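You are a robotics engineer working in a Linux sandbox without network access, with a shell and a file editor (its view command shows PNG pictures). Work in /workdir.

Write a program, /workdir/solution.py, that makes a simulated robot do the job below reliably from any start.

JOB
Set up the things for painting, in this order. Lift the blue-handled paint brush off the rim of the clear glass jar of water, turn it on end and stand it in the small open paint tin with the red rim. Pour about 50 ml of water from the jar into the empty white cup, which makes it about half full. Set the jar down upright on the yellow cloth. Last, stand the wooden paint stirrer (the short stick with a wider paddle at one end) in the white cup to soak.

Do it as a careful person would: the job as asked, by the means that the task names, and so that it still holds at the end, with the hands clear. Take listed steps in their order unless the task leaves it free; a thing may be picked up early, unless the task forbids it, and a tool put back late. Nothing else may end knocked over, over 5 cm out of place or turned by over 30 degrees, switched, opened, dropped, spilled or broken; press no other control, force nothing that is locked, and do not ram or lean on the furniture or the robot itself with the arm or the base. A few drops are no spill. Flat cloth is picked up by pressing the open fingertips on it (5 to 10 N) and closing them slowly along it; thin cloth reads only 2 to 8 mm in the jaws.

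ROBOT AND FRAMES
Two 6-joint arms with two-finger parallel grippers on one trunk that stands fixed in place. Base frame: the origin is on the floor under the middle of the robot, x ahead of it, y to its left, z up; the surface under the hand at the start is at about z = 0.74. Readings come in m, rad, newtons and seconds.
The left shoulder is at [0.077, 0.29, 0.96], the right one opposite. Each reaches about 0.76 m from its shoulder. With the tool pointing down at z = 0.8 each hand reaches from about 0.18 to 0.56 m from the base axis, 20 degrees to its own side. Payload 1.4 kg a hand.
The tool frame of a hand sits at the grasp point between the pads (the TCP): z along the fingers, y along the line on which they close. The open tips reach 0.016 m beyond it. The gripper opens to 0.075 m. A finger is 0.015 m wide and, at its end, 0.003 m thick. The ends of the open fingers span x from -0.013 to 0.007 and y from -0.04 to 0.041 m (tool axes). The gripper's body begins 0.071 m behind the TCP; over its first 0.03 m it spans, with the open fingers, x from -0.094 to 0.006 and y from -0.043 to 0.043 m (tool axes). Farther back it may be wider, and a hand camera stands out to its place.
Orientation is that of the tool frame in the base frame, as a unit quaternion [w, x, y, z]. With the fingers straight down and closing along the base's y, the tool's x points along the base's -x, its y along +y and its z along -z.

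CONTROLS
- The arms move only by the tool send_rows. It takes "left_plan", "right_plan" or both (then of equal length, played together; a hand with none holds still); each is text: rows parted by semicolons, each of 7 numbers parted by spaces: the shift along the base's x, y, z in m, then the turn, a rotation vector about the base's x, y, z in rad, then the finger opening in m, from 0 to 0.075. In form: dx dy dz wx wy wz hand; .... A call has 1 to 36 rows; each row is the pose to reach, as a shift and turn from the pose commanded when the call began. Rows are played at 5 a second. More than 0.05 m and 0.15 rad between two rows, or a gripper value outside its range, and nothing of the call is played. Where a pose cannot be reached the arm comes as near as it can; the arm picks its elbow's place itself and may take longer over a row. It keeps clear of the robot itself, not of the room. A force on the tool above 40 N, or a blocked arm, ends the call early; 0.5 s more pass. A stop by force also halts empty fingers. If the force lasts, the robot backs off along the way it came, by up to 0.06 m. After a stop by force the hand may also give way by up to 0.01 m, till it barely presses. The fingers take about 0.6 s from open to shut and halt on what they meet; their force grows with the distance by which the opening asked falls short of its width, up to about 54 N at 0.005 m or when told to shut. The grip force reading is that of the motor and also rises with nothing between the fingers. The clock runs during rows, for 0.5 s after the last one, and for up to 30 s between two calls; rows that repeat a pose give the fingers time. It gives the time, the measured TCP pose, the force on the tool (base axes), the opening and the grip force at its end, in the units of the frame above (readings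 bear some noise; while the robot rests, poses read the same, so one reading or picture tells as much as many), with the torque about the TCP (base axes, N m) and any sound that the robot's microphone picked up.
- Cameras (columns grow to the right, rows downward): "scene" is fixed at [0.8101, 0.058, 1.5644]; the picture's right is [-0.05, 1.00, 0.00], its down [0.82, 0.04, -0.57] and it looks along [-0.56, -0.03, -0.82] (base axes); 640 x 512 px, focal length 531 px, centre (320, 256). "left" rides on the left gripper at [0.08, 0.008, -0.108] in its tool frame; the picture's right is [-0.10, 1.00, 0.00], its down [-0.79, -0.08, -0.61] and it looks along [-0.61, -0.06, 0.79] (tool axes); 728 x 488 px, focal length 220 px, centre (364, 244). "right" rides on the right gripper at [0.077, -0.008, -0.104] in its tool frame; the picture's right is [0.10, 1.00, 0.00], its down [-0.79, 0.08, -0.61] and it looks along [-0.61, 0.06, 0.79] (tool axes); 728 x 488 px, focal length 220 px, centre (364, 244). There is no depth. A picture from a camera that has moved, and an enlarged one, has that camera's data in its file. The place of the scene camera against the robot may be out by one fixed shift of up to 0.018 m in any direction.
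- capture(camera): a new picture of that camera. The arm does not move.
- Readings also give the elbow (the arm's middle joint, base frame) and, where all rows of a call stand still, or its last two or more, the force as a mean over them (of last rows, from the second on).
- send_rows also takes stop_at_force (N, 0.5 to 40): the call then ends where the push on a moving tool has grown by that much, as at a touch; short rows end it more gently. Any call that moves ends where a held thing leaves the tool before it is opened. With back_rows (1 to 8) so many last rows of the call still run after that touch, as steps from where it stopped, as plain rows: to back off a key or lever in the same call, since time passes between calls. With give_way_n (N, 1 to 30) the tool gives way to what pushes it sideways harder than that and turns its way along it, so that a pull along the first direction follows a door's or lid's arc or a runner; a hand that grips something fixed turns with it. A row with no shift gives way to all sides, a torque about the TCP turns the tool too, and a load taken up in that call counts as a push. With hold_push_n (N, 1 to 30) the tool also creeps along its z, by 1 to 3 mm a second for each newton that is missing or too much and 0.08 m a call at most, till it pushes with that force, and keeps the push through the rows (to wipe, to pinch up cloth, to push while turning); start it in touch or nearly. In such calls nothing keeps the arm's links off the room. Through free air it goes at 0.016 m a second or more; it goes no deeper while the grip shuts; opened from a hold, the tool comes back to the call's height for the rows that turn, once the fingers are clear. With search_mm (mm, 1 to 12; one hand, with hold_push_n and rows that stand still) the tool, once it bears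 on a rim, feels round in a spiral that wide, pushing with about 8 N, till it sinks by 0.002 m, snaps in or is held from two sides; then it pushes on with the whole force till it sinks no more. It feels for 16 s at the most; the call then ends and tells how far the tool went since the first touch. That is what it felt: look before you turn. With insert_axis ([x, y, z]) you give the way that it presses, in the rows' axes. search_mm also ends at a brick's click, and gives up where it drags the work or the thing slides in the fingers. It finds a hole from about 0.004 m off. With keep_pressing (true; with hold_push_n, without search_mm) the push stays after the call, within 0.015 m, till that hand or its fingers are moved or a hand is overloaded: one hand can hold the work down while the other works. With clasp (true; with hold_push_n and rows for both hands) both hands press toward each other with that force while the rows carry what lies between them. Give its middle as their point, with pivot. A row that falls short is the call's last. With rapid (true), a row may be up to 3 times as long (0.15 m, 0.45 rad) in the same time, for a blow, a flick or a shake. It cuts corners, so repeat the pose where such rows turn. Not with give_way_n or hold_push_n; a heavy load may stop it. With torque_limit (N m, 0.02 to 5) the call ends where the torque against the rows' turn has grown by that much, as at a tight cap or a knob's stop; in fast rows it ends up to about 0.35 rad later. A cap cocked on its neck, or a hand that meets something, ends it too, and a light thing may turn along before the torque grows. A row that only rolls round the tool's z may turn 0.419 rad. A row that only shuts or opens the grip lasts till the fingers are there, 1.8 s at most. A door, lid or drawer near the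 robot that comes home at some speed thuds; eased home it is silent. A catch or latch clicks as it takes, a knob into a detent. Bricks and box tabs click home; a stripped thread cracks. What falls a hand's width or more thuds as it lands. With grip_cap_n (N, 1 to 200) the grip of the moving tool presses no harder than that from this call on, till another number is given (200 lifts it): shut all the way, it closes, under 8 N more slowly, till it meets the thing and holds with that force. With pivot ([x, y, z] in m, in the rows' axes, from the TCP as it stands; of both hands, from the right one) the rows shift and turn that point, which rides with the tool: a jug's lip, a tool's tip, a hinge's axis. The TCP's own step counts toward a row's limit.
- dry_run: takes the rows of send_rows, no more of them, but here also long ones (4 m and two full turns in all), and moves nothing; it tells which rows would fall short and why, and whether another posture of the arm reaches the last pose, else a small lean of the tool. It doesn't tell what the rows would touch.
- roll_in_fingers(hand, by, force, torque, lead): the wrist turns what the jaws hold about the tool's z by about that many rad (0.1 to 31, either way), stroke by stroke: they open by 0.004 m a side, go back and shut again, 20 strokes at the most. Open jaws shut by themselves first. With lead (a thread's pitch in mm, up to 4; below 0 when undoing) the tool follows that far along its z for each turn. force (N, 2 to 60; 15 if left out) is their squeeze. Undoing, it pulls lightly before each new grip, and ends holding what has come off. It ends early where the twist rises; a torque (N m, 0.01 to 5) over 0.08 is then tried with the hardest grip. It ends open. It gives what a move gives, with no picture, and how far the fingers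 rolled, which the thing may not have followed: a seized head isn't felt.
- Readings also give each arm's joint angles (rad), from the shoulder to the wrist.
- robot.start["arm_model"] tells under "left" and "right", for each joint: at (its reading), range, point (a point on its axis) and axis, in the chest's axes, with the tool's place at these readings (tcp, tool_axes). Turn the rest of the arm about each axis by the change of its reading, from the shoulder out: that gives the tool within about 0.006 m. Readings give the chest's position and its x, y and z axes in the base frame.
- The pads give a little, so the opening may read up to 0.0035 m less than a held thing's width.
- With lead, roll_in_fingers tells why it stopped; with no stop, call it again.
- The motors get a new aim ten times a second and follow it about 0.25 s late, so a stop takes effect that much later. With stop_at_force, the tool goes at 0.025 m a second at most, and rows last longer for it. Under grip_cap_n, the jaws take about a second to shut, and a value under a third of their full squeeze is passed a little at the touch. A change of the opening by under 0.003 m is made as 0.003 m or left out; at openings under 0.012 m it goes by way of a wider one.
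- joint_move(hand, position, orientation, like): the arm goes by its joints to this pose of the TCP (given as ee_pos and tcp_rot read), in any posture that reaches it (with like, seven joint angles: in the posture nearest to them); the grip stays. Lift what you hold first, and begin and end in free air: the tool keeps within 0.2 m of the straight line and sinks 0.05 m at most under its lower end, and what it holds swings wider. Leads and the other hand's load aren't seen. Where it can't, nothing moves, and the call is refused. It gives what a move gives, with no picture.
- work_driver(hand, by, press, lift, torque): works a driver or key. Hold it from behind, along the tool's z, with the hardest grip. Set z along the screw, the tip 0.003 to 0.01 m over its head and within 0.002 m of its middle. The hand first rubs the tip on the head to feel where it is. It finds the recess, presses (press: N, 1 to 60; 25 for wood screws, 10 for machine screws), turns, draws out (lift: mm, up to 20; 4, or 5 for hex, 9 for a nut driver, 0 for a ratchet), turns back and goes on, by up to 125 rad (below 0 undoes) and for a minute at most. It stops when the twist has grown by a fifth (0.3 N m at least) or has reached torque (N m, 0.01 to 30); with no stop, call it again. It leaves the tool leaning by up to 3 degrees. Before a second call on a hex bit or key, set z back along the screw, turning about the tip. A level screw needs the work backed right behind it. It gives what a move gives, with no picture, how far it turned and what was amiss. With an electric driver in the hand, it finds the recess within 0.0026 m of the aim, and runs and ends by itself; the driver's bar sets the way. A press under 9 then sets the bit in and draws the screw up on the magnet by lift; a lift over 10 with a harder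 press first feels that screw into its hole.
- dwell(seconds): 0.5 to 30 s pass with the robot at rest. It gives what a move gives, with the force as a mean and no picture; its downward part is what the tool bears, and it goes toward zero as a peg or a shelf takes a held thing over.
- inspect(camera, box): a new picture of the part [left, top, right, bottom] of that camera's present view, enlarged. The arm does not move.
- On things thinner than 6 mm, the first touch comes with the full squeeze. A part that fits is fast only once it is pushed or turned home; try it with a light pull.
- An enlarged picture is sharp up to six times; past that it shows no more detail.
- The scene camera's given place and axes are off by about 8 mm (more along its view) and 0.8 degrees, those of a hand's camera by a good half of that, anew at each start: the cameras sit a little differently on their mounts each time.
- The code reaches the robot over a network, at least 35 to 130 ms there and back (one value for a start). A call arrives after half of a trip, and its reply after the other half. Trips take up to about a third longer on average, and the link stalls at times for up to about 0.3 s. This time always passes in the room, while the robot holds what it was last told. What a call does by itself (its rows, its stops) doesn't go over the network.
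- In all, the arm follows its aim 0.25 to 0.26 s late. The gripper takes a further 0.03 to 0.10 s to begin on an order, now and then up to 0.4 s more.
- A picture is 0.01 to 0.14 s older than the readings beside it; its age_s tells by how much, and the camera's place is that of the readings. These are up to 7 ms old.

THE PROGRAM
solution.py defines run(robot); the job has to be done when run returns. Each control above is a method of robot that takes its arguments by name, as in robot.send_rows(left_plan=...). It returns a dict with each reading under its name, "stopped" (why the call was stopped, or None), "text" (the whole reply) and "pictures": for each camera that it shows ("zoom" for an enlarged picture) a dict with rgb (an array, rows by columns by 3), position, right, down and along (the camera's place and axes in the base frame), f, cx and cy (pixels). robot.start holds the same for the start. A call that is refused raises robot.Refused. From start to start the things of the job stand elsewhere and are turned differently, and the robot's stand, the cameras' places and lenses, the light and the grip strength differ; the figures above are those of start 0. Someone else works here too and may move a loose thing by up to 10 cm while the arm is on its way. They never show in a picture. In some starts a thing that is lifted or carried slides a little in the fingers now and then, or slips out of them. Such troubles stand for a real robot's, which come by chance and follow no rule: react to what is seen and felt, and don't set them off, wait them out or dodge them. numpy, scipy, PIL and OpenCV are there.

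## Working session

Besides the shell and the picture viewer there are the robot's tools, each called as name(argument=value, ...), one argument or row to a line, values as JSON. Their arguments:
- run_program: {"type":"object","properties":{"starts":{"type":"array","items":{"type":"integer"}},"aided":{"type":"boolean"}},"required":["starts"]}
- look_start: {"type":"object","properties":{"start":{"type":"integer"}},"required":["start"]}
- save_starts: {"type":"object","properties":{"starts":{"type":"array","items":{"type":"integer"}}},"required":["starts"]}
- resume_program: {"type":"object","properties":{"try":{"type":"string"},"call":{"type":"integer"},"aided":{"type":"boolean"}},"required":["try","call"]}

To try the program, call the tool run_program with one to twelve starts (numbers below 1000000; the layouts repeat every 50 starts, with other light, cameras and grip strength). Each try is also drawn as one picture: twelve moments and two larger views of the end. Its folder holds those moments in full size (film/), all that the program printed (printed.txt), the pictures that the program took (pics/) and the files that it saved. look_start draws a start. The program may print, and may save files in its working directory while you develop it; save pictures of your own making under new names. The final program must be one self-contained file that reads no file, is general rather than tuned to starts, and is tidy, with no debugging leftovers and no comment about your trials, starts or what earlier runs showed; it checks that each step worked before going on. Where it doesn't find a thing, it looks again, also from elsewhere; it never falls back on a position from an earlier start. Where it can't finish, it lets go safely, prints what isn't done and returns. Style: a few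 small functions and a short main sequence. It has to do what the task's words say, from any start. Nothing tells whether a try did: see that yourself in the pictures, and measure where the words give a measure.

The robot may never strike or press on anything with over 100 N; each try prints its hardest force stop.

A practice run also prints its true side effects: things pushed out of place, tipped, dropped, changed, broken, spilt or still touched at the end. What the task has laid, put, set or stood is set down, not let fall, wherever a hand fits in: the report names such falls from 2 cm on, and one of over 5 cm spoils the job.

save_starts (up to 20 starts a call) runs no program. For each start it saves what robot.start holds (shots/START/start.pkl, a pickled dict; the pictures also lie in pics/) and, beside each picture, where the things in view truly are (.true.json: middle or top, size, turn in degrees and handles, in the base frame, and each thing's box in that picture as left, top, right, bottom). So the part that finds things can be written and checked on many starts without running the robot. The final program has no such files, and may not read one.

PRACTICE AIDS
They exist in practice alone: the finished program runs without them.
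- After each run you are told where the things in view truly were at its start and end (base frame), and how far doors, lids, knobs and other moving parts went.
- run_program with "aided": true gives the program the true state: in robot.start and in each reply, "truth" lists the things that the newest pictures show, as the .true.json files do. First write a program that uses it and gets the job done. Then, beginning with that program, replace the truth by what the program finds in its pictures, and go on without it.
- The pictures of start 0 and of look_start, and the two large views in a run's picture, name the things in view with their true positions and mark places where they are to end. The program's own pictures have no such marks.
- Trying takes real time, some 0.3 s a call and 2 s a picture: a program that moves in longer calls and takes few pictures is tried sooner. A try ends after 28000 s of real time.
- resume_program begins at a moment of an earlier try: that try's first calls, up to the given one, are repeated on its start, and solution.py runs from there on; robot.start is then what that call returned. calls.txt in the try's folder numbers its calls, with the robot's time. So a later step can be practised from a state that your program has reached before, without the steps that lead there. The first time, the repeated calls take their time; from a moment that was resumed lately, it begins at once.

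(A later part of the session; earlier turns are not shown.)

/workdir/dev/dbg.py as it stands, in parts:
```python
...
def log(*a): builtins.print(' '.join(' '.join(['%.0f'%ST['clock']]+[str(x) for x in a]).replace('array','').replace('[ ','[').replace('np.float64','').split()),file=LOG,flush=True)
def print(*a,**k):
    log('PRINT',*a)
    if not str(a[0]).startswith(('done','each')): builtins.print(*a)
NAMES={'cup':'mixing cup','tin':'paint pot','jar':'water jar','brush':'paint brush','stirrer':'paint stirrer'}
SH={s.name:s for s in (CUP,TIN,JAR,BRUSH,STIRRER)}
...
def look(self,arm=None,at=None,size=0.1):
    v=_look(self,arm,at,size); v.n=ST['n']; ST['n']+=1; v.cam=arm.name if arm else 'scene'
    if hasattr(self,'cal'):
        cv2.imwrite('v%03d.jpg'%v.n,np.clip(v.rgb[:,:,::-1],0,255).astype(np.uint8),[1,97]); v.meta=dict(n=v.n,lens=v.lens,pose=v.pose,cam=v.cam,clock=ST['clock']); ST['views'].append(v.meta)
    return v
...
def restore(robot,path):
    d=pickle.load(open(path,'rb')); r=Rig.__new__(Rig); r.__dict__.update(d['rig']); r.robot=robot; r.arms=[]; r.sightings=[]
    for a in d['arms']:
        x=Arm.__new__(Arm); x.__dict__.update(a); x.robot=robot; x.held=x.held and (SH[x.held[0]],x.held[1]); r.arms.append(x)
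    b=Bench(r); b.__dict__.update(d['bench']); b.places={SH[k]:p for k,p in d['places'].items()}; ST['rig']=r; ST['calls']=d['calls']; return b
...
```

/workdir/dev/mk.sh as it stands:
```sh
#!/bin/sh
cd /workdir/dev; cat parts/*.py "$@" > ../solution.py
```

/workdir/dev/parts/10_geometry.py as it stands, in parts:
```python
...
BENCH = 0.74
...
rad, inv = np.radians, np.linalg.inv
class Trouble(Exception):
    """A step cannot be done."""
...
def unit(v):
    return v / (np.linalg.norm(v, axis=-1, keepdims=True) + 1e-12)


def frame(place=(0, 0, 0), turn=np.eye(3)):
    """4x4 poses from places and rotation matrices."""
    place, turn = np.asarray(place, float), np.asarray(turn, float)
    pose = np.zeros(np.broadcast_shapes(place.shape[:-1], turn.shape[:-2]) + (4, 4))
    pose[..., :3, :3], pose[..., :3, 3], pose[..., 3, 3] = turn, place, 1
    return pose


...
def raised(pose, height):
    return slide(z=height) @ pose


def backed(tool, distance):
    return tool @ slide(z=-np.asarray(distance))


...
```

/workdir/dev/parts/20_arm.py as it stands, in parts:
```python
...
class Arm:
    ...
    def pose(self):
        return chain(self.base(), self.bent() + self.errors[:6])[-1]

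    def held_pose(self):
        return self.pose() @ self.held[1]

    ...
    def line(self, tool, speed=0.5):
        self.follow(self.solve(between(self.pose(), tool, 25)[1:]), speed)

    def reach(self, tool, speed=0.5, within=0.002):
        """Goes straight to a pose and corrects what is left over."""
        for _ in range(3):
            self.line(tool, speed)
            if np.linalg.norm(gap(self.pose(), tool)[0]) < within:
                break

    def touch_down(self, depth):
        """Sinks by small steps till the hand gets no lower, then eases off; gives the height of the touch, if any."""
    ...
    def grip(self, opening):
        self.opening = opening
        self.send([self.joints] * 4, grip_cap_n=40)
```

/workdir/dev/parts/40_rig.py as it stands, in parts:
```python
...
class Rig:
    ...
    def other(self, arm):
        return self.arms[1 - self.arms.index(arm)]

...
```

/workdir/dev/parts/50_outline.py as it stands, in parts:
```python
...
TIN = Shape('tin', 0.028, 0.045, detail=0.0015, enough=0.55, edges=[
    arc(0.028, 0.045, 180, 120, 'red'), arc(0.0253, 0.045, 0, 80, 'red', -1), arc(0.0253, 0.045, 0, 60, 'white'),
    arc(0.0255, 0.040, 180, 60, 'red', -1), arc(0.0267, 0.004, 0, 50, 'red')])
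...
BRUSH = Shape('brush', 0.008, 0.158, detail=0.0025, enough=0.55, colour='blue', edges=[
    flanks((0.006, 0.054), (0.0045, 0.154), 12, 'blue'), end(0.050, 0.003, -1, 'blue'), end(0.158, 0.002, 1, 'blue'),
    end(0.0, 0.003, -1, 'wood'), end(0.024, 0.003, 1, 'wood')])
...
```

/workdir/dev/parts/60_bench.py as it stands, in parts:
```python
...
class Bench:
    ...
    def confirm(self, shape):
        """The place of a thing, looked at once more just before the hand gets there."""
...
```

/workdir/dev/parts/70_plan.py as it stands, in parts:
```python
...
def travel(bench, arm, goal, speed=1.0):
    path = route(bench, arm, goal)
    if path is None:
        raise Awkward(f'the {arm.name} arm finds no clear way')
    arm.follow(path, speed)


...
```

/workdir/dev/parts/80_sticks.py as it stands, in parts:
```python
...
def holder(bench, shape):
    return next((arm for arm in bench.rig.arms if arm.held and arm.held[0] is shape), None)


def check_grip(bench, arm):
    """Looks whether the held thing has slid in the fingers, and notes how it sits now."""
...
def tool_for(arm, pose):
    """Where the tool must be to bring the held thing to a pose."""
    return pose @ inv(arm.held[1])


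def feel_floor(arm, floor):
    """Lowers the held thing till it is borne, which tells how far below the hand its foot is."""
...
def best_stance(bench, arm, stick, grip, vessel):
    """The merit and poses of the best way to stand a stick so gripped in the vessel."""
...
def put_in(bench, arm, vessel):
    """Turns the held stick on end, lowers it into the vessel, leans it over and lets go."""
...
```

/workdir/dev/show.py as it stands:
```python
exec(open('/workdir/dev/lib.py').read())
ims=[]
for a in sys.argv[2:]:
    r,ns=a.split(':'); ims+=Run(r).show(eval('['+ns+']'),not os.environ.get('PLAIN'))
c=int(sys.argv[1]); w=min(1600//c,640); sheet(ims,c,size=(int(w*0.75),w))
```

run_program(
  starts=[1,2,3,4,6,7],
  aided=true,
)

```text
start 1: the program ran to its end; ended at 414 s after 349 calls; force stops 0; side effects: none; picture: runs/019_start1/film.png
truly, at the start (base frame, m): paint brush middle [0.406, 0.071, 0.83], turned -90.0 degrees; paint pot middle [0.327, 0.288, 0.763], turned 4.0 degrees; water jar middle [0.405, 0.07, 0.782], turned -90.0 degrees; mixing cup middle [0.412, -0.012, 0.77], turned 175.0 degrees; yellow duster middle [0.623, 0.106, 0.74], its own corners [[0.523, 0.21, 0.741], [0.517, 0.012, 0.741], [0.716, 0.006, 0.742], [0.722, 0.203, 0.741]], 100% lying open; paint stirrer middle [0.399, -0.241, 0.744], turned 105.0 degrees; model skip middle [0.53, -0.045, 0.763], turned 0.0 degrees; spare floor panel middle [0.545, 0.4, 0.744], turned -90.0 degrees; spare wheel middle [0.52, -0.295, 0.751], turned -90.0 degrees; model timber middle [0.585, -0.188, 0.747], turned -85.0 degrees; model timber middle [0.61, -0.125, 0.747], turned -104.0 degrees
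truly, at the end (base frame, m): paint brush middle [0.33, 0.311, 0.823], turned -106.0 degrees; paint pot middle [0.327, 0.291, 0.763], turned 2.0 degrees; water jar middle [0.621, 0.106, 0.783], turned -22.0 degrees; mixing cup middle [0.413, -0.006, 0.77], turned 170.0 degrees; yellow duster middle [0.623, 0.106, 0.74], its own corners [[0.523, 0.21, 0.741], [0.517, 0.012, 0.741], [0.716, 0.006, 0.742], [0.722, 0.203, 0.741]], 100% lying open; paint stirrer middle [0.412, 0.012, 0.797], turned -88.0 degrees; near cab door middle [0.225, -0.595, 0.899], turned to 0.0 degrees (shut 0.0, open 80.0); far cab door middle [0.399, -0.595, 0.899], turned to 0.0 degrees (shut 0.0, open 80.0); model truck middle [0.312, -0.807, 0.885], turned -90.0 degrees; stray screw middle [0.491, -0.231, 0.742], turned 20.0 degrees; spare wheel middle [0.52, -0.295, 0.751], turned -90.0 degrees; green battery middle [0.53, -0.4, 0.75], turned -86.0 degrees; spare floor panel middle [0.545, 0.4, 0.744], turned -90.0 degrees
truly, parts that move: far cab door turns from 0 (shut) to 80 (open) degrees: 0 at the start, 0 to 0 on the way, 0 at the end; near cab door turns from 0 (shut) to 80 (open) degrees: 0 at the start, 0 to 0 on the way, 0 at the end; truck front wheels turns from 0 (shut) to 360 (open) degrees: -0 at the start, -0 to -0 on the way, -0 at the end; charger start button slides from 0 (shut) to 2 (open) mm: -0 at the start, -0 to -0 on the way, -0 at the end
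the brush is not where it was; trying again
cup 38.09085763752891 jar 133.63864617880537 40.35922144265548
cup 41.17182303432911 jar 93.38734708231163 3.2370964618260984

start 2: the program ran to its end; ended at 369 s after 324 calls; force stops 0; side effects: none; picture: runs/019_start2/film.png
truly, at the start (base frame, m): paint brush middle [0.356, 0.071, 0.83], turned -90.0 degrees; paint pot middle [0.353, 0.179, 0.763], turned -60.0 degrees; water jar middle [0.355, 0.07, 0.782], turned -90.0 degrees; mixing cup middle [0.366, -0.015, 0.77], turned -69.0 degrees; yellow duster middle [0.573, 0.106, 0.74], its own corners [[0.473, 0.21, 0.741], [0.467, 0.012, 0.741], [0.666, 0.006, 0.742], [0.672, 0.203, 0.741]], 100% lying open; paint stirrer middle [0.218, -0.166, 0.744], turned -62.0 degrees; stray screw middle [0.432, -0.107, 0.742], turned -106.0 degrees; model skip middle [0.48, -0.045, 0.763], turned 0.0 degrees; stray screw middle [0.441, -0.231, 0.742], turned 20.0 degrees; spare wheel middle [0.47, -0.295, 0.751], turned -90.0 degrees; model timber middle [0.535, -0.188, 0.747], turned -85.0 degrees; model timber middle [0.56, -0.125, 0.747], turned -104.0 degrees; model timber middle [0.55, -0.21, 0.747], turned -86.0 degrees; spare floor panel middle [0.495, 0.4, 0.744], turned -90.0 degrees; cup of nuts middle [0.605, -0.035, 0.77], turned -90.0 degrees
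truly, at the end (base frame, m): paint brush middle [0.349, 0.134, 0.808], turned 86.0 degrees; paint pot middle [0.353, 0.179, 0.763], turned -61.0 degrees; water jar middle [0.355, 0.07, 0.782], turned -90.0 degrees; mixing cup middle [0.366, -0.015, 0.77], turned -69.0 degrees; yellow duster middle [0.573, 0.106, 0.74], its own corners [[0.473, 0.21, 0.741], [0.467, 0.012, 0.741], [0.666, 0.006, 0.742], [0.672, 0.203, 0.741]], 100% lying open; paint stirrer middle [0.218, -0.166, 0.744], turned -62.0 degrees; far cab door middle [0.349, -0.595, 0.899], turned to 0.0 degrees (shut 0.0, open 80.0); spare wheel middle [0.47, -0.295, 0.751], turned -90.0 degrees; stray screw middle [0.441, -0.231, 0.742], turned 20.0 degrees; model truck middle [0.262, -0.807, 0.885], turned -90.0 degrees; green battery middle [0.48, -0.4, 0.75], turned -86.0 degrees; spare floor panel middle [0.495, 0.4, 0.744], turned -90.0 degrees; stray screw middle [0.432, -0.107, 0.742], turned -106.0 degrees
truly, parts that move: far cab door turns from 0 (shut) to 80 (open) degrees: 0 at the start, 0 to 0 on the way, 0 at the end; near cab door turns from 0 (shut) to 80 (open) degrees: 0 at the start, 0 to 0 on the way, 0 at the end
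the brush has not stayed in the tin; trying again
the brush is not where it was; trying again
the brush is not where it was; trying again
the brush is not where it was; trying again
the brush is not where it was; trying again
the brush is not where it was; trying again
the brush is not where it was; trying again
the brush is not where it was; trying again
stopping: it went wrong too often not done: stand the brush in the tin not done: pour 50 ml of water into the cup not done: set the jar on the cloth not done: stand the stirrer in the cup

start 3: the program ran to its end; ended at 423 s after 349 calls; force stops 0; side effects: none; picture: runs/019_start3/film.png
truly, at the start (base frame, m): paint brush middle [0.406, 0.071, 0.83], turned -90.0 degrees; paint pot middle [0.412, 0.245, 0.763], turned -86.0 degrees; water jar middle [0.405, 0.07, 0.782], turned -90.0 degrees; mixing cup middle [0.401, -0.033, 0.77], turned 71.0 degrees; yellow duster middle [0.623, 0.106, 0.74], its own corners [[0.523, 0.21, 0.741], [0.517, 0.012, 0.741], [0.716, 0.006, 0.742], [0.722, 0.203, 0.741]], 100% lying open; paint stirrer middle [0.278, -0.077, 0.744], turned -8.0 degrees; model skip middle [0.53, -0.045, 0.763], turned 0.0 degrees; spare wheel middle [0.52, -0.295, 0.751], turned -90.0 degrees; model timber middle [0.585, -0.188, 0.747], turned -85.0 degrees; spare floor panel middle [0.545, 0.4, 0.744], turned -90.0 degrees; model timber middle [0.61, -0.125, 0.747], turned -104.0 degrees
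truly, at the end (base frame, m): paint brush middle [0.313, 0.197, 0.746], turned -122.0 degrees; paint pot middle [0.435, 0.239, 0.763], turned -77.0 degrees; water jar middle [0.405, 0.07, 0.782], turned -90.0 degrees; mixing cup middle [0.401, -0.033, 0.77], turned 71.0 degrees; yellow duster middle [0.623, 0.106, 0.74], its own corners [[0.523, 0.21, 0.741], [0.517, 0.012, 0.741], [0.716, 0.006, 0.742], [0.722, 0.203, 0.741]], 100% lying open; paint stirrer middle [0.278, -0.077, 0.744], turned -8.0 degrees; near cab door middle [0.225, -0.595, 0.899], turned to 0.0 degrees (shut 0.0, open 80.0); far cab door middle [0.399, -0.595, 0.899], turned to 0.0 degrees (shut 0.0, open 80.0); model truck middle [0.312, -0.807, 0.885], turned -90.0 degrees; stray screw middle [0.491, -0.231, 0.742], turned 20.0 degrees; spare wheel middle [0.52, -0.295, 0.751], turned -90.0 degrees; green battery middle [0.53, -0.4, 0.75], turned -86.0 degrees; spare floor panel middle [0.545, 0.4, 0.744], turned -90.0 degrees
truly, parts that move: far cab door turns from 0 (shut) to 80 (open) degrees: 0 at the start, 0 to 0 on the way, 0 at the end; near cab door turns from 0 (shut) to 80 (open) degrees: 0 at the start, 0 to 0 on the way, 0 at the end; drill switch turns from 0 (shut) to 24 (open) degrees: -0 at the start, -0 to -0 on the way, -0 at the end; truck front wheels turns from 0 (shut) to 360 (open) degrees: -0 at the start, -0 to -0 on the way, -0 at the end
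the brush has not stayed in the tin; trying again
the brush is not where it was; trying again
the brush had to be laid where it is easier to take; trying again
there is nothing under the brush; trying again
there is nothing under the brush; trying again
there is nothing under the brush; trying again
there is nothing under the brush; trying again
there is nothing under the brush; trying again
stopping: it went wrong too often not done: stand the brush in the tin not done: pour 50 ml of water into the cup not done: set the jar on the cloth not done: stand the stirrer in the cup

start 4: the program ran to its end; ended at 293 s after 237 calls; force stops 0; side effects: none; picture: runs/019_start4/film.png
truly, at the start (base frame, m): paint brush middle [0.406, 0.121, 0.83], turned -90.0 degrees; paint pot middle [0.29, 0.252, 0.763], turned 41.0 degrees; water jar middle [0.405, 0.12, 0.782], turned -90.0 degrees; mixing cup middle [0.423, -0.064, 0.77], turned -130.0 degrees; yellow duster middle [0.623, 0.156, 0.74], its own corners [[0.523, 0.26, 0.741], [0.517, 0.062, 0.741], [0.716, 0.056, 0.742], [0.722, 0.253, 0.741]], 100% lying open; paint stirrer middle [0.286, -0.115, 0.744], turned -83.0 degrees; model skip middle [0.53, 0.005, 0.763], turned 0.0 degrees; spare wheel middle [0.52, -0.245, 0.751], turned -90.0 degrees; spare floor panel middle [0.545, 0.45, 0.744], turned -90.0 degrees; model timber middle [0.585, -0.138, 0.747], turned -85.0 degrees; model timber middle [0.61, -0.075, 0.747], turned -104.0 degrees; model timber middle [0.6, -0.16, 0.747], turned -86.0 degrees
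truly, at the end (base frame, m): paint brush middle [0.387, 0.22, 0.746], turned -127.0 degrees; paint pot middle [0.29, 0.251, 0.763], turned 41.0 degrees; water jar middle [0.405, 0.12, 0.782], turned -90.0 degrees; mixing cup middle [0.423, -0.064, 0.77], turned -130.0 degrees; yellow duster middle [0.623, 0.156, 0.74], its own corners [[0.523, 0.26, 0.741], [0.517, 0.062, 0.741], [0.716, 0.056, 0.742], [0.722, 0.253, 0.741]], 100% lying open; paint stirrer middle [0.286, -0.115, 0.744], turned -83.0 degrees; near cab door middle [0.225, -0.545, 0.899], turned to 0.0 degrees (shut 0.0, open 80.0); far cab door middle [0.399, -0.545, 0.899], turned to 0.0 degrees (shut 0.0, open 80.0); model truck middle [0.312, -0.757, 0.885], turned -90.0 degrees; truck front wheels middle [0.312, -0.565, 0.783], turned to -0.0 degrees (shut 0.0, open 360.0); stray screw middle [0.48, 0.355, 0.742], turned -35.0 degrees; spare wheel middle [0.52, -0.245, 0.751], turned -90.0 degrees; green battery middle [0.53, -0.35, 0.75], turned -86.0 degrees
truly, parts that move: near cab door turns from 0 (shut) to 80 (open) degrees: 0 at the start, 0 to 0 on the way, 0 at the end; far cab door turns from 0 (shut) to 80 (open) degrees: 0 at the start, 0 to 0 on the way, 0 at the end; truck front wheels turns from 0 (shut) to 360 (open) degrees: -0 at the start, -0 to -0 on the way, -0 at the end
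the brush has not stayed in the tin; trying again
the brush is not where it was; trying again
the brush is not where it was; trying again
the brush had to be laid where it is easier to take; trying again
the brush is not where it was; trying again
the brush is not where it was; trying again
the brush is not where it was; trying again
the brush is not where it was; trying again
stopping: it went wrong too often not done: stand the brush in the tin not done: pour 50 ml of water into the cup not done: set the jar on the cloth not done: stand the stirrer in the cup

start 6: the program ran to its end; ended at 414 s after 341 calls; force stops 0; side effects: none; picture: runs/019_start6/film.png
truly, at the start (base frame, m): paint brush middle [0.406, 0.071, 0.83], turned -90.0 degrees; paint pot middle [0.377, 0.262, 0.763], turned -108.0 degrees; water jar middle [0.405, 0.07, 0.782], turned -90.0 degrees; mixing cup middle [0.424, -0.033, 0.77], turned -96.0 degrees; yellow duster middle [0.623, 0.106, 0.74], its own corners [[0.523, 0.21, 0.741], [0.517, 0.012, 0.741], [0.716, 0.006, 0.742], [0.722, 0.203, 0.741]], 100% lying open; paint stirrer middle [0.274, -0.2, 0.744], turned -143.0 degrees; stray screw middle [0.482, -0.107, 0.742], turned -106.0 degrees; stray screw middle [0.491, -0.231, 0.742], turned 20.0 degrees; model skip middle [0.53, -0.045, 0.763], turned 0.0 degrees; spare wheel middle [0.52, -0.295, 0.751], turned -90.0 degrees; model timber middle [0.585, -0.188, 0.747], turned -85.0 degrees; model timber middle [0.6, -0.21, 0.747], turned -86.0 degrees; model timber middle [0.61, -0.125, 0.747], turned -104.0 degrees; green battery middle [0.53, -0.4, 0.75], turned -86.0 degrees; cup of nuts middle [0.655, -0.035, 0.77], turned -90.0 degrees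; spare floor panel middle [0.545, 0.4, 0.744], turned -90.0 degrees
truly, at the end (base frame, m): paint brush middle [0.433, 0.327, 0.746], turned -33.0 degrees; paint pot middle [0.378, 0.263, 0.763], turned -108.0 degrees; water jar middle [0.405, 0.07, 0.782], turned -90.0 degrees; mixing cup middle [0.424, -0.033, 0.77], turned -96.0 degrees; yellow duster middle [0.623, 0.106, 0.74], its own corners [[0.523, 0.21, 0.741], [0.517, 0.012, 0.741], [0.716, 0.006, 0.742], [0.722, 0.203, 0.741]], 100% lying open; paint stirrer middle [0.274, -0.2, 0.744], turned -143.0 degrees; near cab door middle [0.225, -0.595, 0.899], turned to 0.0 degrees (shut 0.0, open 80.0); far cab door middle [0.399, -0.595, 0.899], turned to 0.0 degrees (shut 0.0, open 80.0); model truck middle [0.312, -0.807, 0.885], turned -90.0 degrees; truck front wheels middle [0.312, -0.615, 0.783], turned to -0.0 degrees (shut 0.0, open 360.0); stray screw middle [0.491, -0.231, 0.742], turned 20.0 degrees; spare wheel middle [0.52, -0.295, 0.751], turned -90.0 degrees; green battery middle [0.53, -0.4, 0.75], turned -86.0 degrees; stray screw middle [0.464, 0.493, 0.742], turned -111.0 degrees; spare floor panel middle [0.545, 0.4, 0.744], turned -90.0 degrees
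truly, parts that move: far cab door turns from 0 (shut) to 80 (open) degrees: 0 at the start, 0 to 0 on the way, 0 at the end; truck front wheels turns from 0 (shut) to 360 (open) degrees: -0 at the start, -0 to -0 on the way, -0 at the end; near cab door turns from 0 (shut) to 80 (open) degrees: 0 at the start, 0 to 0 on the way, 0 at the end; drill switch turns from 0 (shut) to 24 (open) degrees: -0 at the start, -0 to -0 on the way, -0 at the end
the brush has not stayed in the tin; trying again
the brush is not where it was; trying again
the brush had to be laid where it is easier to take; trying again
there is nothing under the brush; trying again
there is nothing under the brush; trying again
there is nothing under the brush; trying again
there is nothing under the brush; trying again
there is nothing under the brush; trying again
stopping: it went wrong too often not done: stand the brush in the tin not done: pour 50 ml of water into the cup not done: set the jar on the cloth not done: stand the stirrer in the cup

start 7: the program ran to its end; ended at 310 s after 232 calls; force stops 0; side effects: none; picture: runs/019_start7/film.png
truly, at the start (base frame, m): paint brush middle [0.406, 0.021, 0.83], turned -90.0 degrees; paint pot middle [0.395, 0.218, 0.763], turned 33.0 degrees; water jar middle [0.405, 0.02, 0.782], turned -90.0 degrees; mixing cup middle [0.426, -0.149, 0.77], turned 68.0 degrees; yellow duster middle [0.623, 0.056, 0.74], its own corners [[0.523, 0.16, 0.741], [0.517, -0.038, 0.741], [0.716, -0.044, 0.742], [0.722, 0.153, 0.741]], 100% lying open; paint stirrer middle [0.302, -0.256, 0.744], turned 103.0 degrees; model skip middle [0.53, -0.095, 0.763], turned 0.0 degrees; spare wheel middle [0.52, -0.345, 0.751],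 turned -90.0 degrees; model timber middle [0.585, -0.238, 0.747], turned -85.0 degrees; model timber middle [0.61, -0.175, 0.747], turned -104.0 degrees; model timber middle [0.6, -0.26, 0.747], turned -86.0 degrees; cup of nuts middle [0.655, -0.085, 0.77], turned -90.0 degrees
truly, at the end (base frame, m): paint brush middle [0.469, 0.275, 0.746], turned -97.0 degrees; paint pot middle [0.395, 0.218, 0.763], turned 33.0 degrees; water jar middle [0.405, 0.02, 0.782], turned -90.0 degrees; mixing cup middle [0.426, -0.149, 0.77], turned 68.0 degrees; yellow duster middle [0.623, 0.056, 0.74], its own corners [[0.523, 0.16, 0.741], [0.517, -0.038, 0.741], [0.716, -0.044, 0.742], [0.722, 0.153, 0.741]], 100% lying open; paint stirrer middle [0.302, -0.256, 0.744], turned 103.0 degrees; near cab door middle [0.225, -0.645, 0.899], turned to 0.0 degrees (shut 0.0, open 80.0); far cab door middle [0.399, -0.645, 0.899], turned to 0.0 degrees (shut 0.0, open 80.0); stray screw middle [0.488, 0.252, 0.742], turned -38.0 degrees; stray screw middle [0.464, 0.443, 0.742], turned -111.0 degrees; spare wheel middle [0.52, -0.345, 0.751], turned -90.0 degrees; green battery middle [0.53, -0.45, 0.75], turned -86.0 degrees; model truck middle [0.312, -0.857, 0.885], turned -90.0 degrees; spare floor panel middle [0.545, 0.35, 0.744], turned -90.0 degrees
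truly, parts that move: near cab door turns from 0 (shut) to 80 (open) degrees: 0 at the start, 0 to 0 on the way, 0 at the end; far cab door turns from 0 (shut) to 80 (open) degrees: 0 at the start, 0 to 0 on the way, 0 at the end; drill switch turns from 0 (shut) to 24 (open) degrees: -0 at the start, -0 to -0 on the way, -0 at the end
the brush has not stayed in the tin; trying again
the brush is not where it was; trying again
the brush is not where it was; trying again
the brush is not where it was; trying again
the brush is not where it was; trying again
the brush is not where it was; trying again
the brush is not where it was; trying again
the brush is not where it was; trying again
stopping: it went wrong too often not done: stand the brush in the tin not done: pour 50 ml of water into the cup not done: set the jar on the cloth not done: stand the stirrer in the cup
```

```bash
cd /workdir/dev; for s in 2 4 7; do echo == $s; awk '/holding brush/{p=1} p{print} /has not stayed/{exit}' ../runs/019_start$s/log.txt | grep -v "fit tin" | cut -c1-150; done
```

```text
== 2
156 CHECKPOINT holding brush 102
156 pick_up #102 None (31s)
166 travel #104 ('left', ([ 6.1, 19.4, 117.7, 56.3, 63.9, -81.3])) (25s)
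166 fit brush v77 0.89/0.9 (s87/7 l98/1) d [0.5 2.3 -1.5] 2 tilt 10 err [9.1 3.2 -0.4] 81 0.812
166 fit brush v77 0.87/0.9 (s86/8 l95/1) d [0.2 7.1 -4.5] 4 tilt 12 err [9. 5.2 -3.8] 81 0.812
170 reach #110 ('left', ([-1.7, 0.6, -0.7]), 'w8.2', ([-1.8, -0.2, 0.9])) (8s)
170 fit brush v81 0.89/0.9 (s88/7 l97/1) d [0.8 1.5 -0.3] 1 tilt 8 err [8.4 3.2 -0.3] 84 0.805
170 fit brush v81 0.83/0.9 (s88/8 l50/1) d [0.3 5.1 -4.8] 2 tilt 8 err [8.2 5.7 -4.9] 84 0.805
174 reach #116 ('left', ([-1.3, -0.5, -0.2]), 'w8.2', ([-2.9, -2.6, 0.9])) (8s)
180 touch_down #122 ((1.9), ([352.8, 178.9, 746. ]), ([-0.3, -0.2, -1.4])) (44s)
183 reach #124 ('left', ([0.3, 0.3, -0.3]), 'w8.2', ([3.1, 1.9, -1.7])) (14s)
184 grip #125 w16.2 (9s)
186 grip #126 w34.2 (3s)
194 fit brush v87 0.34/2.0 (s20/10 l74/10) d [7.4 2.9 9.3] 7 tilt 47 err [8.6 7.9 -0.5] 36 0.757
194 PRINT the brush has not stayed in the tin; trying again
== 4
166 CHECKPOINT holding brush 109
166 pick_up #109 None (38s)
175 travel #111 ('left', ([13.8, -25.2, 142.8, 39.7, 57.3, 60.3])) (26s)
175 fit brush v80 0.73/1.3 (s87/8 l53/5) d [-2.8 0.8 -1.6] 0 tilt 8 err [9.9 4.3 -1.5] 82 0.811
175 fit brush v80 0.70/1.3 (s89/8 l42/5) d [-2.9 2.1 -1.4] 2 tilt 10 err [10.6 3.8 -1.7] 82 0.811
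177 reach #115 ('left', ([1.7, 0.5, 0.1]), 'w8.2', ([0.4, -0.5, 1.5])) (3s)
177 fit brush v83 0.82/1.3 (s81/8 l83/6) d [-2.5 -0.5 -1.1] 1 tilt 8 err [8.9 2.6 -1.9] 83 0.805
177 fit brush v83 0.81/1.3 (s82/8 l79/6) d [-2. -0.1 -1.7] 1 tilt 8 err [9.4 2.6 -2.6] 83 0.805
179 reach #119 ('left', ([-0.9, 1.5, 1. ]), 'w8.2', ([-0.4, -1.3, 2.4])) (4s)
187 touch_down #126 ((2.5), ([292.4, 250. , 744.9]), ([-0.8, -0.5, -1.9])) (50s)
190 reach #128 ('left', ([1.4, -0.4, 0.7]), 'w8.2', ([2.1, 0. , -1.1])) (17s)
191 grip #129 w16.2 (17s)
193 grip #130 w34.2 (20s)
200 fit brush v88 0.14/2.0 (s20/10 l3/10) d [ 4.5 -12.9 5.7] 6 tilt 45 err [26.9 53.4 59.5] 16 0.736
200 PRINT the brush has not stayed in the tin; trying again
== 7
171 CHECKPOINT holding brush 110
171 pick_up #110 None (37s)
178 travel #111 ('left', ([-39.2, 12.2, 126.3, 31. , -62.9, 96.4])) (14s)
178 fit brush v82 0.78/0.8 (s75/7 l98/1) d [4.7 3.1 0.9] 1 tilt 7 err [0.2 -1.6 0.3] 82 0.817
178 fit brush v82 0.72/0.9 (s68/7 l99/1) d [0.4 -0.8 -1.2] 2 tilt 10 err [-1. -2.4 -2.5] 82 0.817
180 reach #117 ('left', ([0.9, -1. , 0.4]), 'w8.2', ([-0.1, 1.1, 1.4])) (5s)
180 fit brush v87 0.77/0.9 (s74/7 l97/1) d [-0.6 -1.9 -0.6] 1 tilt 8 err [1.1 -2.8 -0.7] 82 0.804
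180 fit brush v87 0.77/0.9 (s73/7 l98/1) d [-2.7 -3.5 -2.4] 3 tilt 10 err [0.4 -2.9 -2.9] 82 0.804
184 reach #123 ('left', ([0.1, -0.5, 1.2]), 'w8.2', ([-0.6, 0. , 2. ])) (6s)
193 touch_down #131 ((0.3), ([391.5, 220.7, 742.8]), ([-0.3, -2.5, -3. ])) (51s)
194 reach #132 ('left', ([-0.9, -0.7, 1.5]), 'w8.2', ([0.3, -2.3, -0.5])) (15s)
196 grip #133 w16.3 (9s)
197 grip #134 w34.3 (5s)
208 fit brush v95 0.07/3.0 (s7/10 l1/10 r14/10) d [-0.3 -9.4 -3.2] 4 tilt 21 err [-43.7 -49.2 68.4] 164 0.736
208 PRINT the brush has not stayed in the tin; trying again
```

```bash
cd /workdir/dev && cat > x_rel.py <<'E'


def tell(b,tag,pic=False):
    v=b.rig.look(None,b.places[TIN][:3,3]+0.07*Z,0.2) if pic else b.rig.robot.capture(camera='scene')
    t,p=ST['truth']['paint brush'],ST['truth']['paint pot']
    log(tag,(np.array(t['centre'])-p['centre'])*1e3,{k:v for k,v in t.items() if k in('tilt','yaw','foot_top_z')},'pot',p['centre'],p['tilt'])
def experiment(robot):
    b=restore(robot,'/workdir/runs/019_start7/ck110.pkl'); arm=holder(b,BRUSH)
    global let_go
    def let_go(arm,opening):
        log(ST['truth']['paint brush']); log('tool',arm.pose()*100,'brush',arm.held_pose()*100)
        tell(b,'before',1); b.rig.look(arm,b.places[TIN][:3,3]+0.05*Z,0.15); b.rig.look(b.rig.other(arm),b.places[TIN][:3,3]+0.05*Z,0.15)
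        arm.grip(arm.width+0.008); tell(b,'16',1); arm.held=None; arm.grip(opening); tell(b,'34',1)
        for k in range(7): arm.line(backed(arm.pose(),0.01),0.4); tell(b,'back',k%2)
        raise Trouble('end')
    try: put_in(b,arm,TIN)
    except Trouble: pass
E
./mk.sh dbg.py x_rel.py; python show.py 4 019_start7:82,83,87,88 019_start4:80,81,83,84
```

```text
(no output)
```

resume_program(
  try="019_start7",
  call=110,
  aided=true,
)

```text
start 7: the program ran to its end; ended at 207 s after 44 calls; force stops 0; side effects: none; picture: runs/020_start7/film.png
truly, at the start (base frame, m): paint brush middle [0.406, 0.021, 0.83], turned -90.0 degrees; paint pot middle [0.395, 0.218, 0.763], turned 33.0 degrees; water jar middle [0.405, 0.02, 0.782], turned -90.0 degrees; mixing cup middle [0.426, -0.149, 0.77], turned 68.0 degrees; yellow duster middle [0.623, 0.056, 0.74], its own corners [[0.523, 0.16, 0.741], [0.517, -0.038, 0.741], [0.716, -0.044, 0.742], [0.722, 0.153, 0.741]], 100% lying open; paint stirrer middle [0.302, -0.256, 0.744], turned 103.0 degrees; model skip middle [0.53, -0.095, 0.763], turned 0.0 degrees; spare wheel middle [0.52, -0.345, 0.751], turned -90.0 degrees; model timber middle [0.585, -0.238, 0.747], turned -85.0 degrees; model timber middle [0.61, -0.175, 0.747], turned -104.0 degrees; model timber middle [0.6, -0.26, 0.747], turned -86.0 degrees; cup of nuts middle [0.655, -0.085, 0.77], turned -90.0 degrees
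truly, at the end (base frame, m): paint brush middle [0.442, 0.276, 0.771], turned -121.0 degrees; paint pot middle [0.395, 0.218, 0.763], turned 33.0 degrees; water jar middle [0.405, 0.02, 0.782], turned -90.0 degrees; mixing cup middle [0.426, -0.149, 0.77], turned 68.0 degrees; yellow duster middle [0.623, 0.056, 0.74], its own corners [[0.523, 0.16, 0.741], [0.517, -0.038, 0.741], [0.716, -0.044, 0.742], [0.722, 0.153, 0.741]], 100% lying open; paint stirrer middle [0.302, -0.256, 0.744], turned 103.0 degrees; spare floor panel middle [0.545, 0.35, 0.744], turned -90.0 degrees; stray screw middle [0.464, 0.443, 0.742], turned -111.0 degrees; near cab door middle [0.225, -0.645, 0.899], turned to 0.0 degrees (shut 0.0, open 80.0); model skip middle [0.53, -0.095, 0.763], turned 0.0 degrees; far cab door middle [0.399, -0.645, 0.899], turned to 0.0 degrees (shut 0.0, open 80.0); spare wheel middle [0.52, -0.345, 0.751], turned -90.0 degrees; sanding block middle [0.68, 0.415, 0.753], turned -2.0 degrees; cup of nuts middle [0.655, -0.085, 0.77], turned -90.0 degrees; plywood bracket blank middle [0.625, 0.505, 0.742], turned -103.0 degrees; green battery middle [0.53, -0.45, 0.75], turned -86.0 degrees
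truly, parts that move: near cab door turns from 0 (shut) to 80 (open) degrees: 0 at the start, 0 to 0 on the way, 0 at the end; far cab door turns from 0 (shut) to 80 (open) degrees: 0 at the start, 0 to 0 on the way, 0 at the end
```

```bash
cd /workdir/dev && grep -v "^[0-9]* fit\|^[0-9]* reach" ../runs/020_start7/log.txt | cut -c1-420; ls ../runs/020_start7/v*.jpg | tail -12 | xargs -n1 basename | tr '\n' ' '
```

```text
178 travel #111 ('left', ([-39.1, 12.1, 126.6, 30.2, -62.9, 96.7])) (9s)
194 touch_down #132 ((0.0), ([391.4, 220.6, 743.7]), ([0.3, -1.1, -2.2])) (21s)
195 {'name': 'paint brush', 'centre': [0.403, 0.233, 0.823], 'size': [0.158, 0.018, 0.012], 'yaw': -140.0, 'tilt': 80, 'foot_top_z': [0.743, 0.902]}
195 tool [[33.2 71.6 61.4 40.6] [32.1 -69.8 64. 23.3] [88.7 -1.5 -46.2 89. ] [ 0. 0. 0. 100. ]] brush [[-69.6 71.2 9.4 39.9] [-70.5 -70.3 9.4 22.4] [13.3 -0.1 99.1 74.4] [ 0. 0. 0. 100. ]]
195 before [8. 15. 60.] {'yaw': -140.0, 'tilt': 80, 'foot_top_z': [0.743, 0.902]} pot [0.395, 0.218, 0.763] 0
197 grip #137 w16.3 (3s)
197 16 [47. 58. 8.] {'yaw': -121.0, 'tilt': 21, 'foot_top_z': [0.738, 0.805]} pot [0.395, 0.218, 0.763] 0
199 grip #139 w34.3 (2s)
199 34 [47. 58. 8.] {'yaw': -121.0, 'tilt': 21, 'foot_top_z': [0.738, 0.805]} pot [0.395, 0.218, 0.763] 0
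200 back [47. 58. 8.] {'yaw': -121.0, 'tilt': 21, 'foot_top_z': [0.738, 0.805]} pot [0.395, 0.218, 0.763] 0
201 back [47. 58. 8.] {'yaw': -121.0, 'tilt': 21, 'foot_top_z': [0.738, 0.805]} pot [0.395, 0.218, 0.763] 0
202 back [47. 58. 8.] {'yaw': -121.0, 'tilt': 21, 'foot_top_z': [0.738, 0.805]} pot [0.395, 0.218, 0.763] 0
203 back [47. 58. 8.] {'yaw': -121.0, 'tilt': 21, 'foot_top_z': [0.738, 0.805]} pot [0.395, 0.218, 0.763] 0
204 back [47. 58. 8.] {'yaw': -121.0, 'tilt': 21, 'foot_top_z': [0.738, 0.805]} pot [0.395, 0.218, 0.763] 0
205 back [47. 58. 8.] {'yaw': -121.0, 'tilt': 21, 'foot_top_z': [0.738, 0.805]} pot [0.395, 0.218, 0.763] 0
207 back [47. 58. 8.] {'yaw': -121.0, 'tilt': 21, 'foot_top_z': [0.738, 0.805]} pot [0.395, 0.218, 0.763] 0
207 end 281s
v006.jpg v007.jpg v008.jpg v009.jpg v010.jpg v011.jpg v012.jpg v013.jpg v014.jpg v015.jpg v016.jpg v017.jpg 
```

```bash
cd /workdir/dev && PLAIN=1 python show.py 3 020_start7:9,10,11,12,13,17
```

```text
(no output)
```

View /workdir/dev/m0.png

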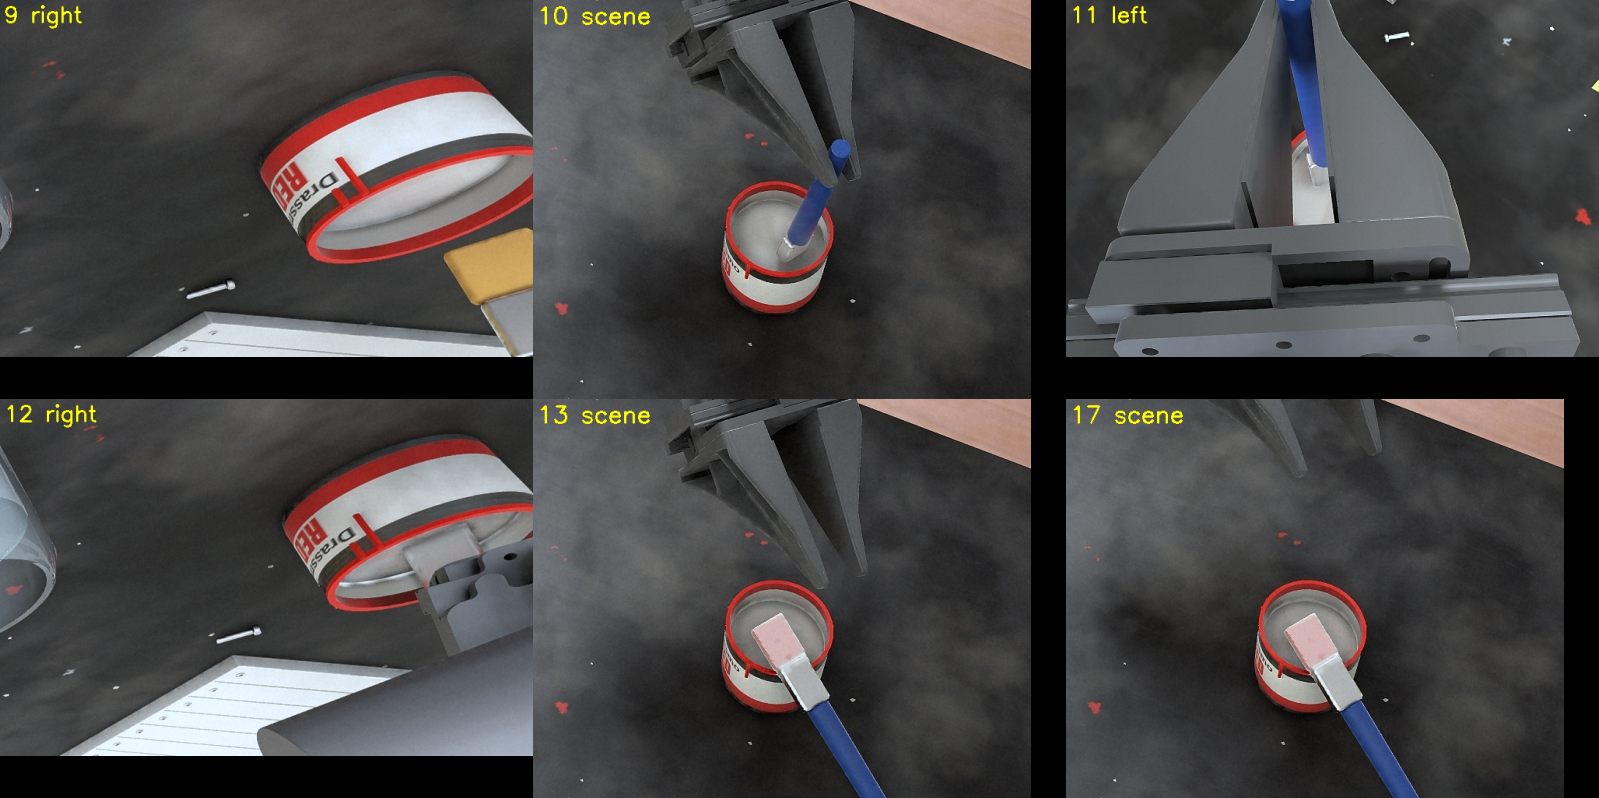

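```bash
cd /workdir/dev && cat > x_rel.py <<'E'


def tell(b,tag,pic=False):
    v=b.rig.look(None,b.places[TIN][:3,3]+0.05*Z,0.12) if pic else b.rig.robot.capture(camera='scene')
    t,p=ST['truth']['paint brush'],ST['truth']['paint pot']
    log('T',tag,(np.array(t['centre'])-p['centre'])*1e3,90-t['tilt'],t['foot_top_z'][0],'pot',p['centre'],p['tilt'],p['foot_top_z']); return t['tilt']
def experiment(robot):
    b=restore(robot,'/workdir/runs/019_start7/ck110.pkl'); arm=holder(b,BRUSH); stick=BRUSH; vessel=TIN
    planned=b.places[TIN]; value,poses=best_stance(b,arm,*arm.held,vessel)
    travel(b,arm,tool_for(arm,raised(poses[0],0.01))); poses=inv(planned)@poses
    for pose in poses[:2]:
        check_grip(b,arm); arm.reach(tool_for(arm,b.confirm(vessel)@pose),0.3)
    down=b.places[vessel]@poses[2]; out=unit(down[:3,2]*[1,1,0]); arm.line(tool_for(arm,down),0.25); feel_floor(arm,BENCH+0.003); tell(b,'floor')
    centre=b.places[TIN][:3,3].copy(); R0=frame(turn=down[:3,:3]); side=np.cross(Z,out)
    def stance(lean,off,foot): return frame(centre+out*(off-(0.045-foot)*np.tan(rad(lean)))+foot*Z,Rotation.from_rotvec(side*rad(lean-7)).as_matrix())@R0
    arm.reach(tool_for(arm,stance(7,0.004,0.010)),0.2); tell(b,'up')
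    for off in (0.014,0.018,0.021,0.024,0.027,0.030):
        arm.reach(tool_for(arm,stance(7,off,0.009)),0.2); tell(b,off,off>0.029)
    centre+=out*0.009; grip=arm.held
    for lean in (7,10,13,16,19,22):
        arm.touch_down(0.02); tell(b,('down',lean)); arm.held=None; arm.grip(0.016); robot.dwell(seconds=10)
        if tell(b,('free',lean),1)<60: break
        arm.grip(0); arm.held=grip; arm.line(raised(arm.pose(),0.008),0.2)
        arm.reach(tool_for(arm,stance(lean+3,0.015,0.010)),0.2); arm.reach(tool_for(arm,stance(lean+3,0.023,0.009)),0.2); centre+=out*0.002
E
./mk.sh dbg.py x_rel.py
```

```text
(no output)
```

resume_program(
  try="019_start7",
  call=110,
  aided=true,
)

```text
start 7: the program ran to its end; ended at 251 s after 67 calls; force stops 0; side effects: none; picture: runs/021_start7/film.png
truly, at the start (base frame, m): paint brush middle [0.406, 0.021, 0.83], turned -90.0 degrees; paint pot middle [0.395, 0.218, 0.763], turned 33.0 degrees; water jar middle [0.405, 0.02, 0.782], turned -90.0 degrees; mixing cup middle [0.426, -0.149, 0.77], turned 68.0 degrees; yellow duster middle [0.623, 0.056, 0.74], its own corners [[0.523, 0.16, 0.741], [0.517, -0.038, 0.741], [0.716, -0.044, 0.742], [0.722, 0.153, 0.741]], 100% lying open; paint stirrer middle [0.302, -0.256, 0.744], turned 103.0 degrees; model skip middle [0.53, -0.095, 0.763], turned 0.0 degrees; spare wheel middle [0.52, -0.345, 0.751], turned -90.0 degrees; model timber middle [0.585, -0.238, 0.747], turned -85.0 degrees; model timber middle [0.61, -0.175, 0.747], turned -104.0 degrees; model timber middle [0.6, -0.26, 0.747], turned -86.0 degrees; cup of nuts middle [0.655, -0.085, 0.77], turned -90.0 degrees
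truly, at the end (base frame, m): paint brush middle [0.438, 0.27, 0.775], turned -127.0 degrees; paint pot middle [0.402, 0.224, 0.763], turned 36.0 degrees; water jar middle [0.405, 0.02, 0.782], turned -90.0 degrees; mixing cup middle [0.426, -0.149, 0.77], turned 68.0 degrees; yellow duster middle [0.623, 0.056, 0.74], its own corners [[0.523, 0.16, 0.741], [0.517, -0.038, 0.741], [0.716, -0.044, 0.742], [0.722, 0.153, 0.741]], 100% lying open; paint stirrer middle [0.302, -0.256, 0.744], turned 103.0 degrees; spare floor panel middle [0.545, 0.35, 0.744], turned -90.0 degrees; stray screw middle [0.464, 0.443, 0.742], turned -111.0 degrees; sanding block middle [0.68, 0.415, 0.753], turned -2.0 degrees; near cab door middle [0.225, -0.645, 0.899], turned to 0.0 degrees (shut 0.0, open 80.0); model skip middle [0.53, -0.095, 0.763], turned 0.0 degrees; far cab door middle [0.399, -0.645, 0.899], turned to 0.0 degrees (shut 0.0, open 80.0); spare wheel middle [0.52, -0.345, 0.751], turned -90.0 degrees; tail light board middle [0.775, 0.07, 0.747], turned -90.0 degrees; drill switch middle [0.736, 0.495, 0.754], turned to -0.0 degrees (shut 0.0, open 24.0); paint pot lid middle [0.82, 0.265, 0.742], turned -90.0 degrees
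truly, parts that move: near cab door turns from 0 (shut) to 80 (open) degrees: 0 at the start, 0 to 0 on the way, 0 at the end; far cab door turns from 0 (shut) to 80 (open) degrees: 0 at the start, 0 to 0 on the way, 0 at the end; drill switch turns from 0 (shut) to 24 (open) degrees: -0 at the start, -0 to -0 on the way, -0 at the end
```

```bash
cd /workdir/dev && grep " T \|touch_down" ../runs/021_start7/log.txt | cut -c1-200
```

```text
194 touch_down #132 ((3.2), ([394. , 214.9, 747.4]), ([0.2, -1.5, -2.5])) (34s)
194 T floor [4. 5. 63.] 7 0.747 pot [0.395, 0.218, 0.763] 0 [0.74, 0.785]
196 T up [3. 5. 67.] 8 0.751 pot [0.395, 0.218, 0.763] 0 [0.74, 0.785]
199 T 0.014 [6. 15. 64.] 7 0.748 pot [0.395, 0.218, 0.763] 0 [0.74, 0.785]
202 T 0.018 [11. 14. 66.] 8 0.749 pot [0.395, 0.218, 0.763] 0 [0.74, 0.785]
205 T 0.021 [14. 16. 66.] 7 0.749 pot [0.395, 0.218, 0.763] 0 [0.74, 0.785]
206 T 0.024 [15. 18. 65.] 7 0.749 pot [0.395, 0.218, 0.763] 0 [0.74, 0.785]
207 T 0.027 [15. 18. 65.] 7 0.748 pot [0.398, 0.22, 0.763] 0 [0.74, 0.785]
208 T 0.03 [14. 18. 65.] 7 0.749 pot [0.4, 0.222, 0.763] 0 [0.74, 0.785]
213 touch_down #158 ((0.2), ([410.7, 233.4, 743. ]), ([1.5, -2.6, -2.7])) (13s)
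213 T ('down', 7) [13. 19. 60.] 8 0.744 pot [0.401, 0.222, 0.763] 0 [0.74, 0.785]
225 T ('free', 7) [13. 22. 59.] 11 0.743 pot [0.401, 0.222, 0.763] 0 [0.74, 0.785]
238 touch_down #173 ((3.7), ([411. , 230.4, 744.8]), ([2. , -3.8, -1.6])) (14s)
238 T ('down', 10) [18. 20. 62.] 15 0.747 pot [0.402, 0.224, 0.763] 0 [0.74, 0.785]
251 T ('free', 10) [36. 46. 12.] 67 0.738 pot [0.402, 0.224, 0.763] 0 [0.74, 0.785]
```

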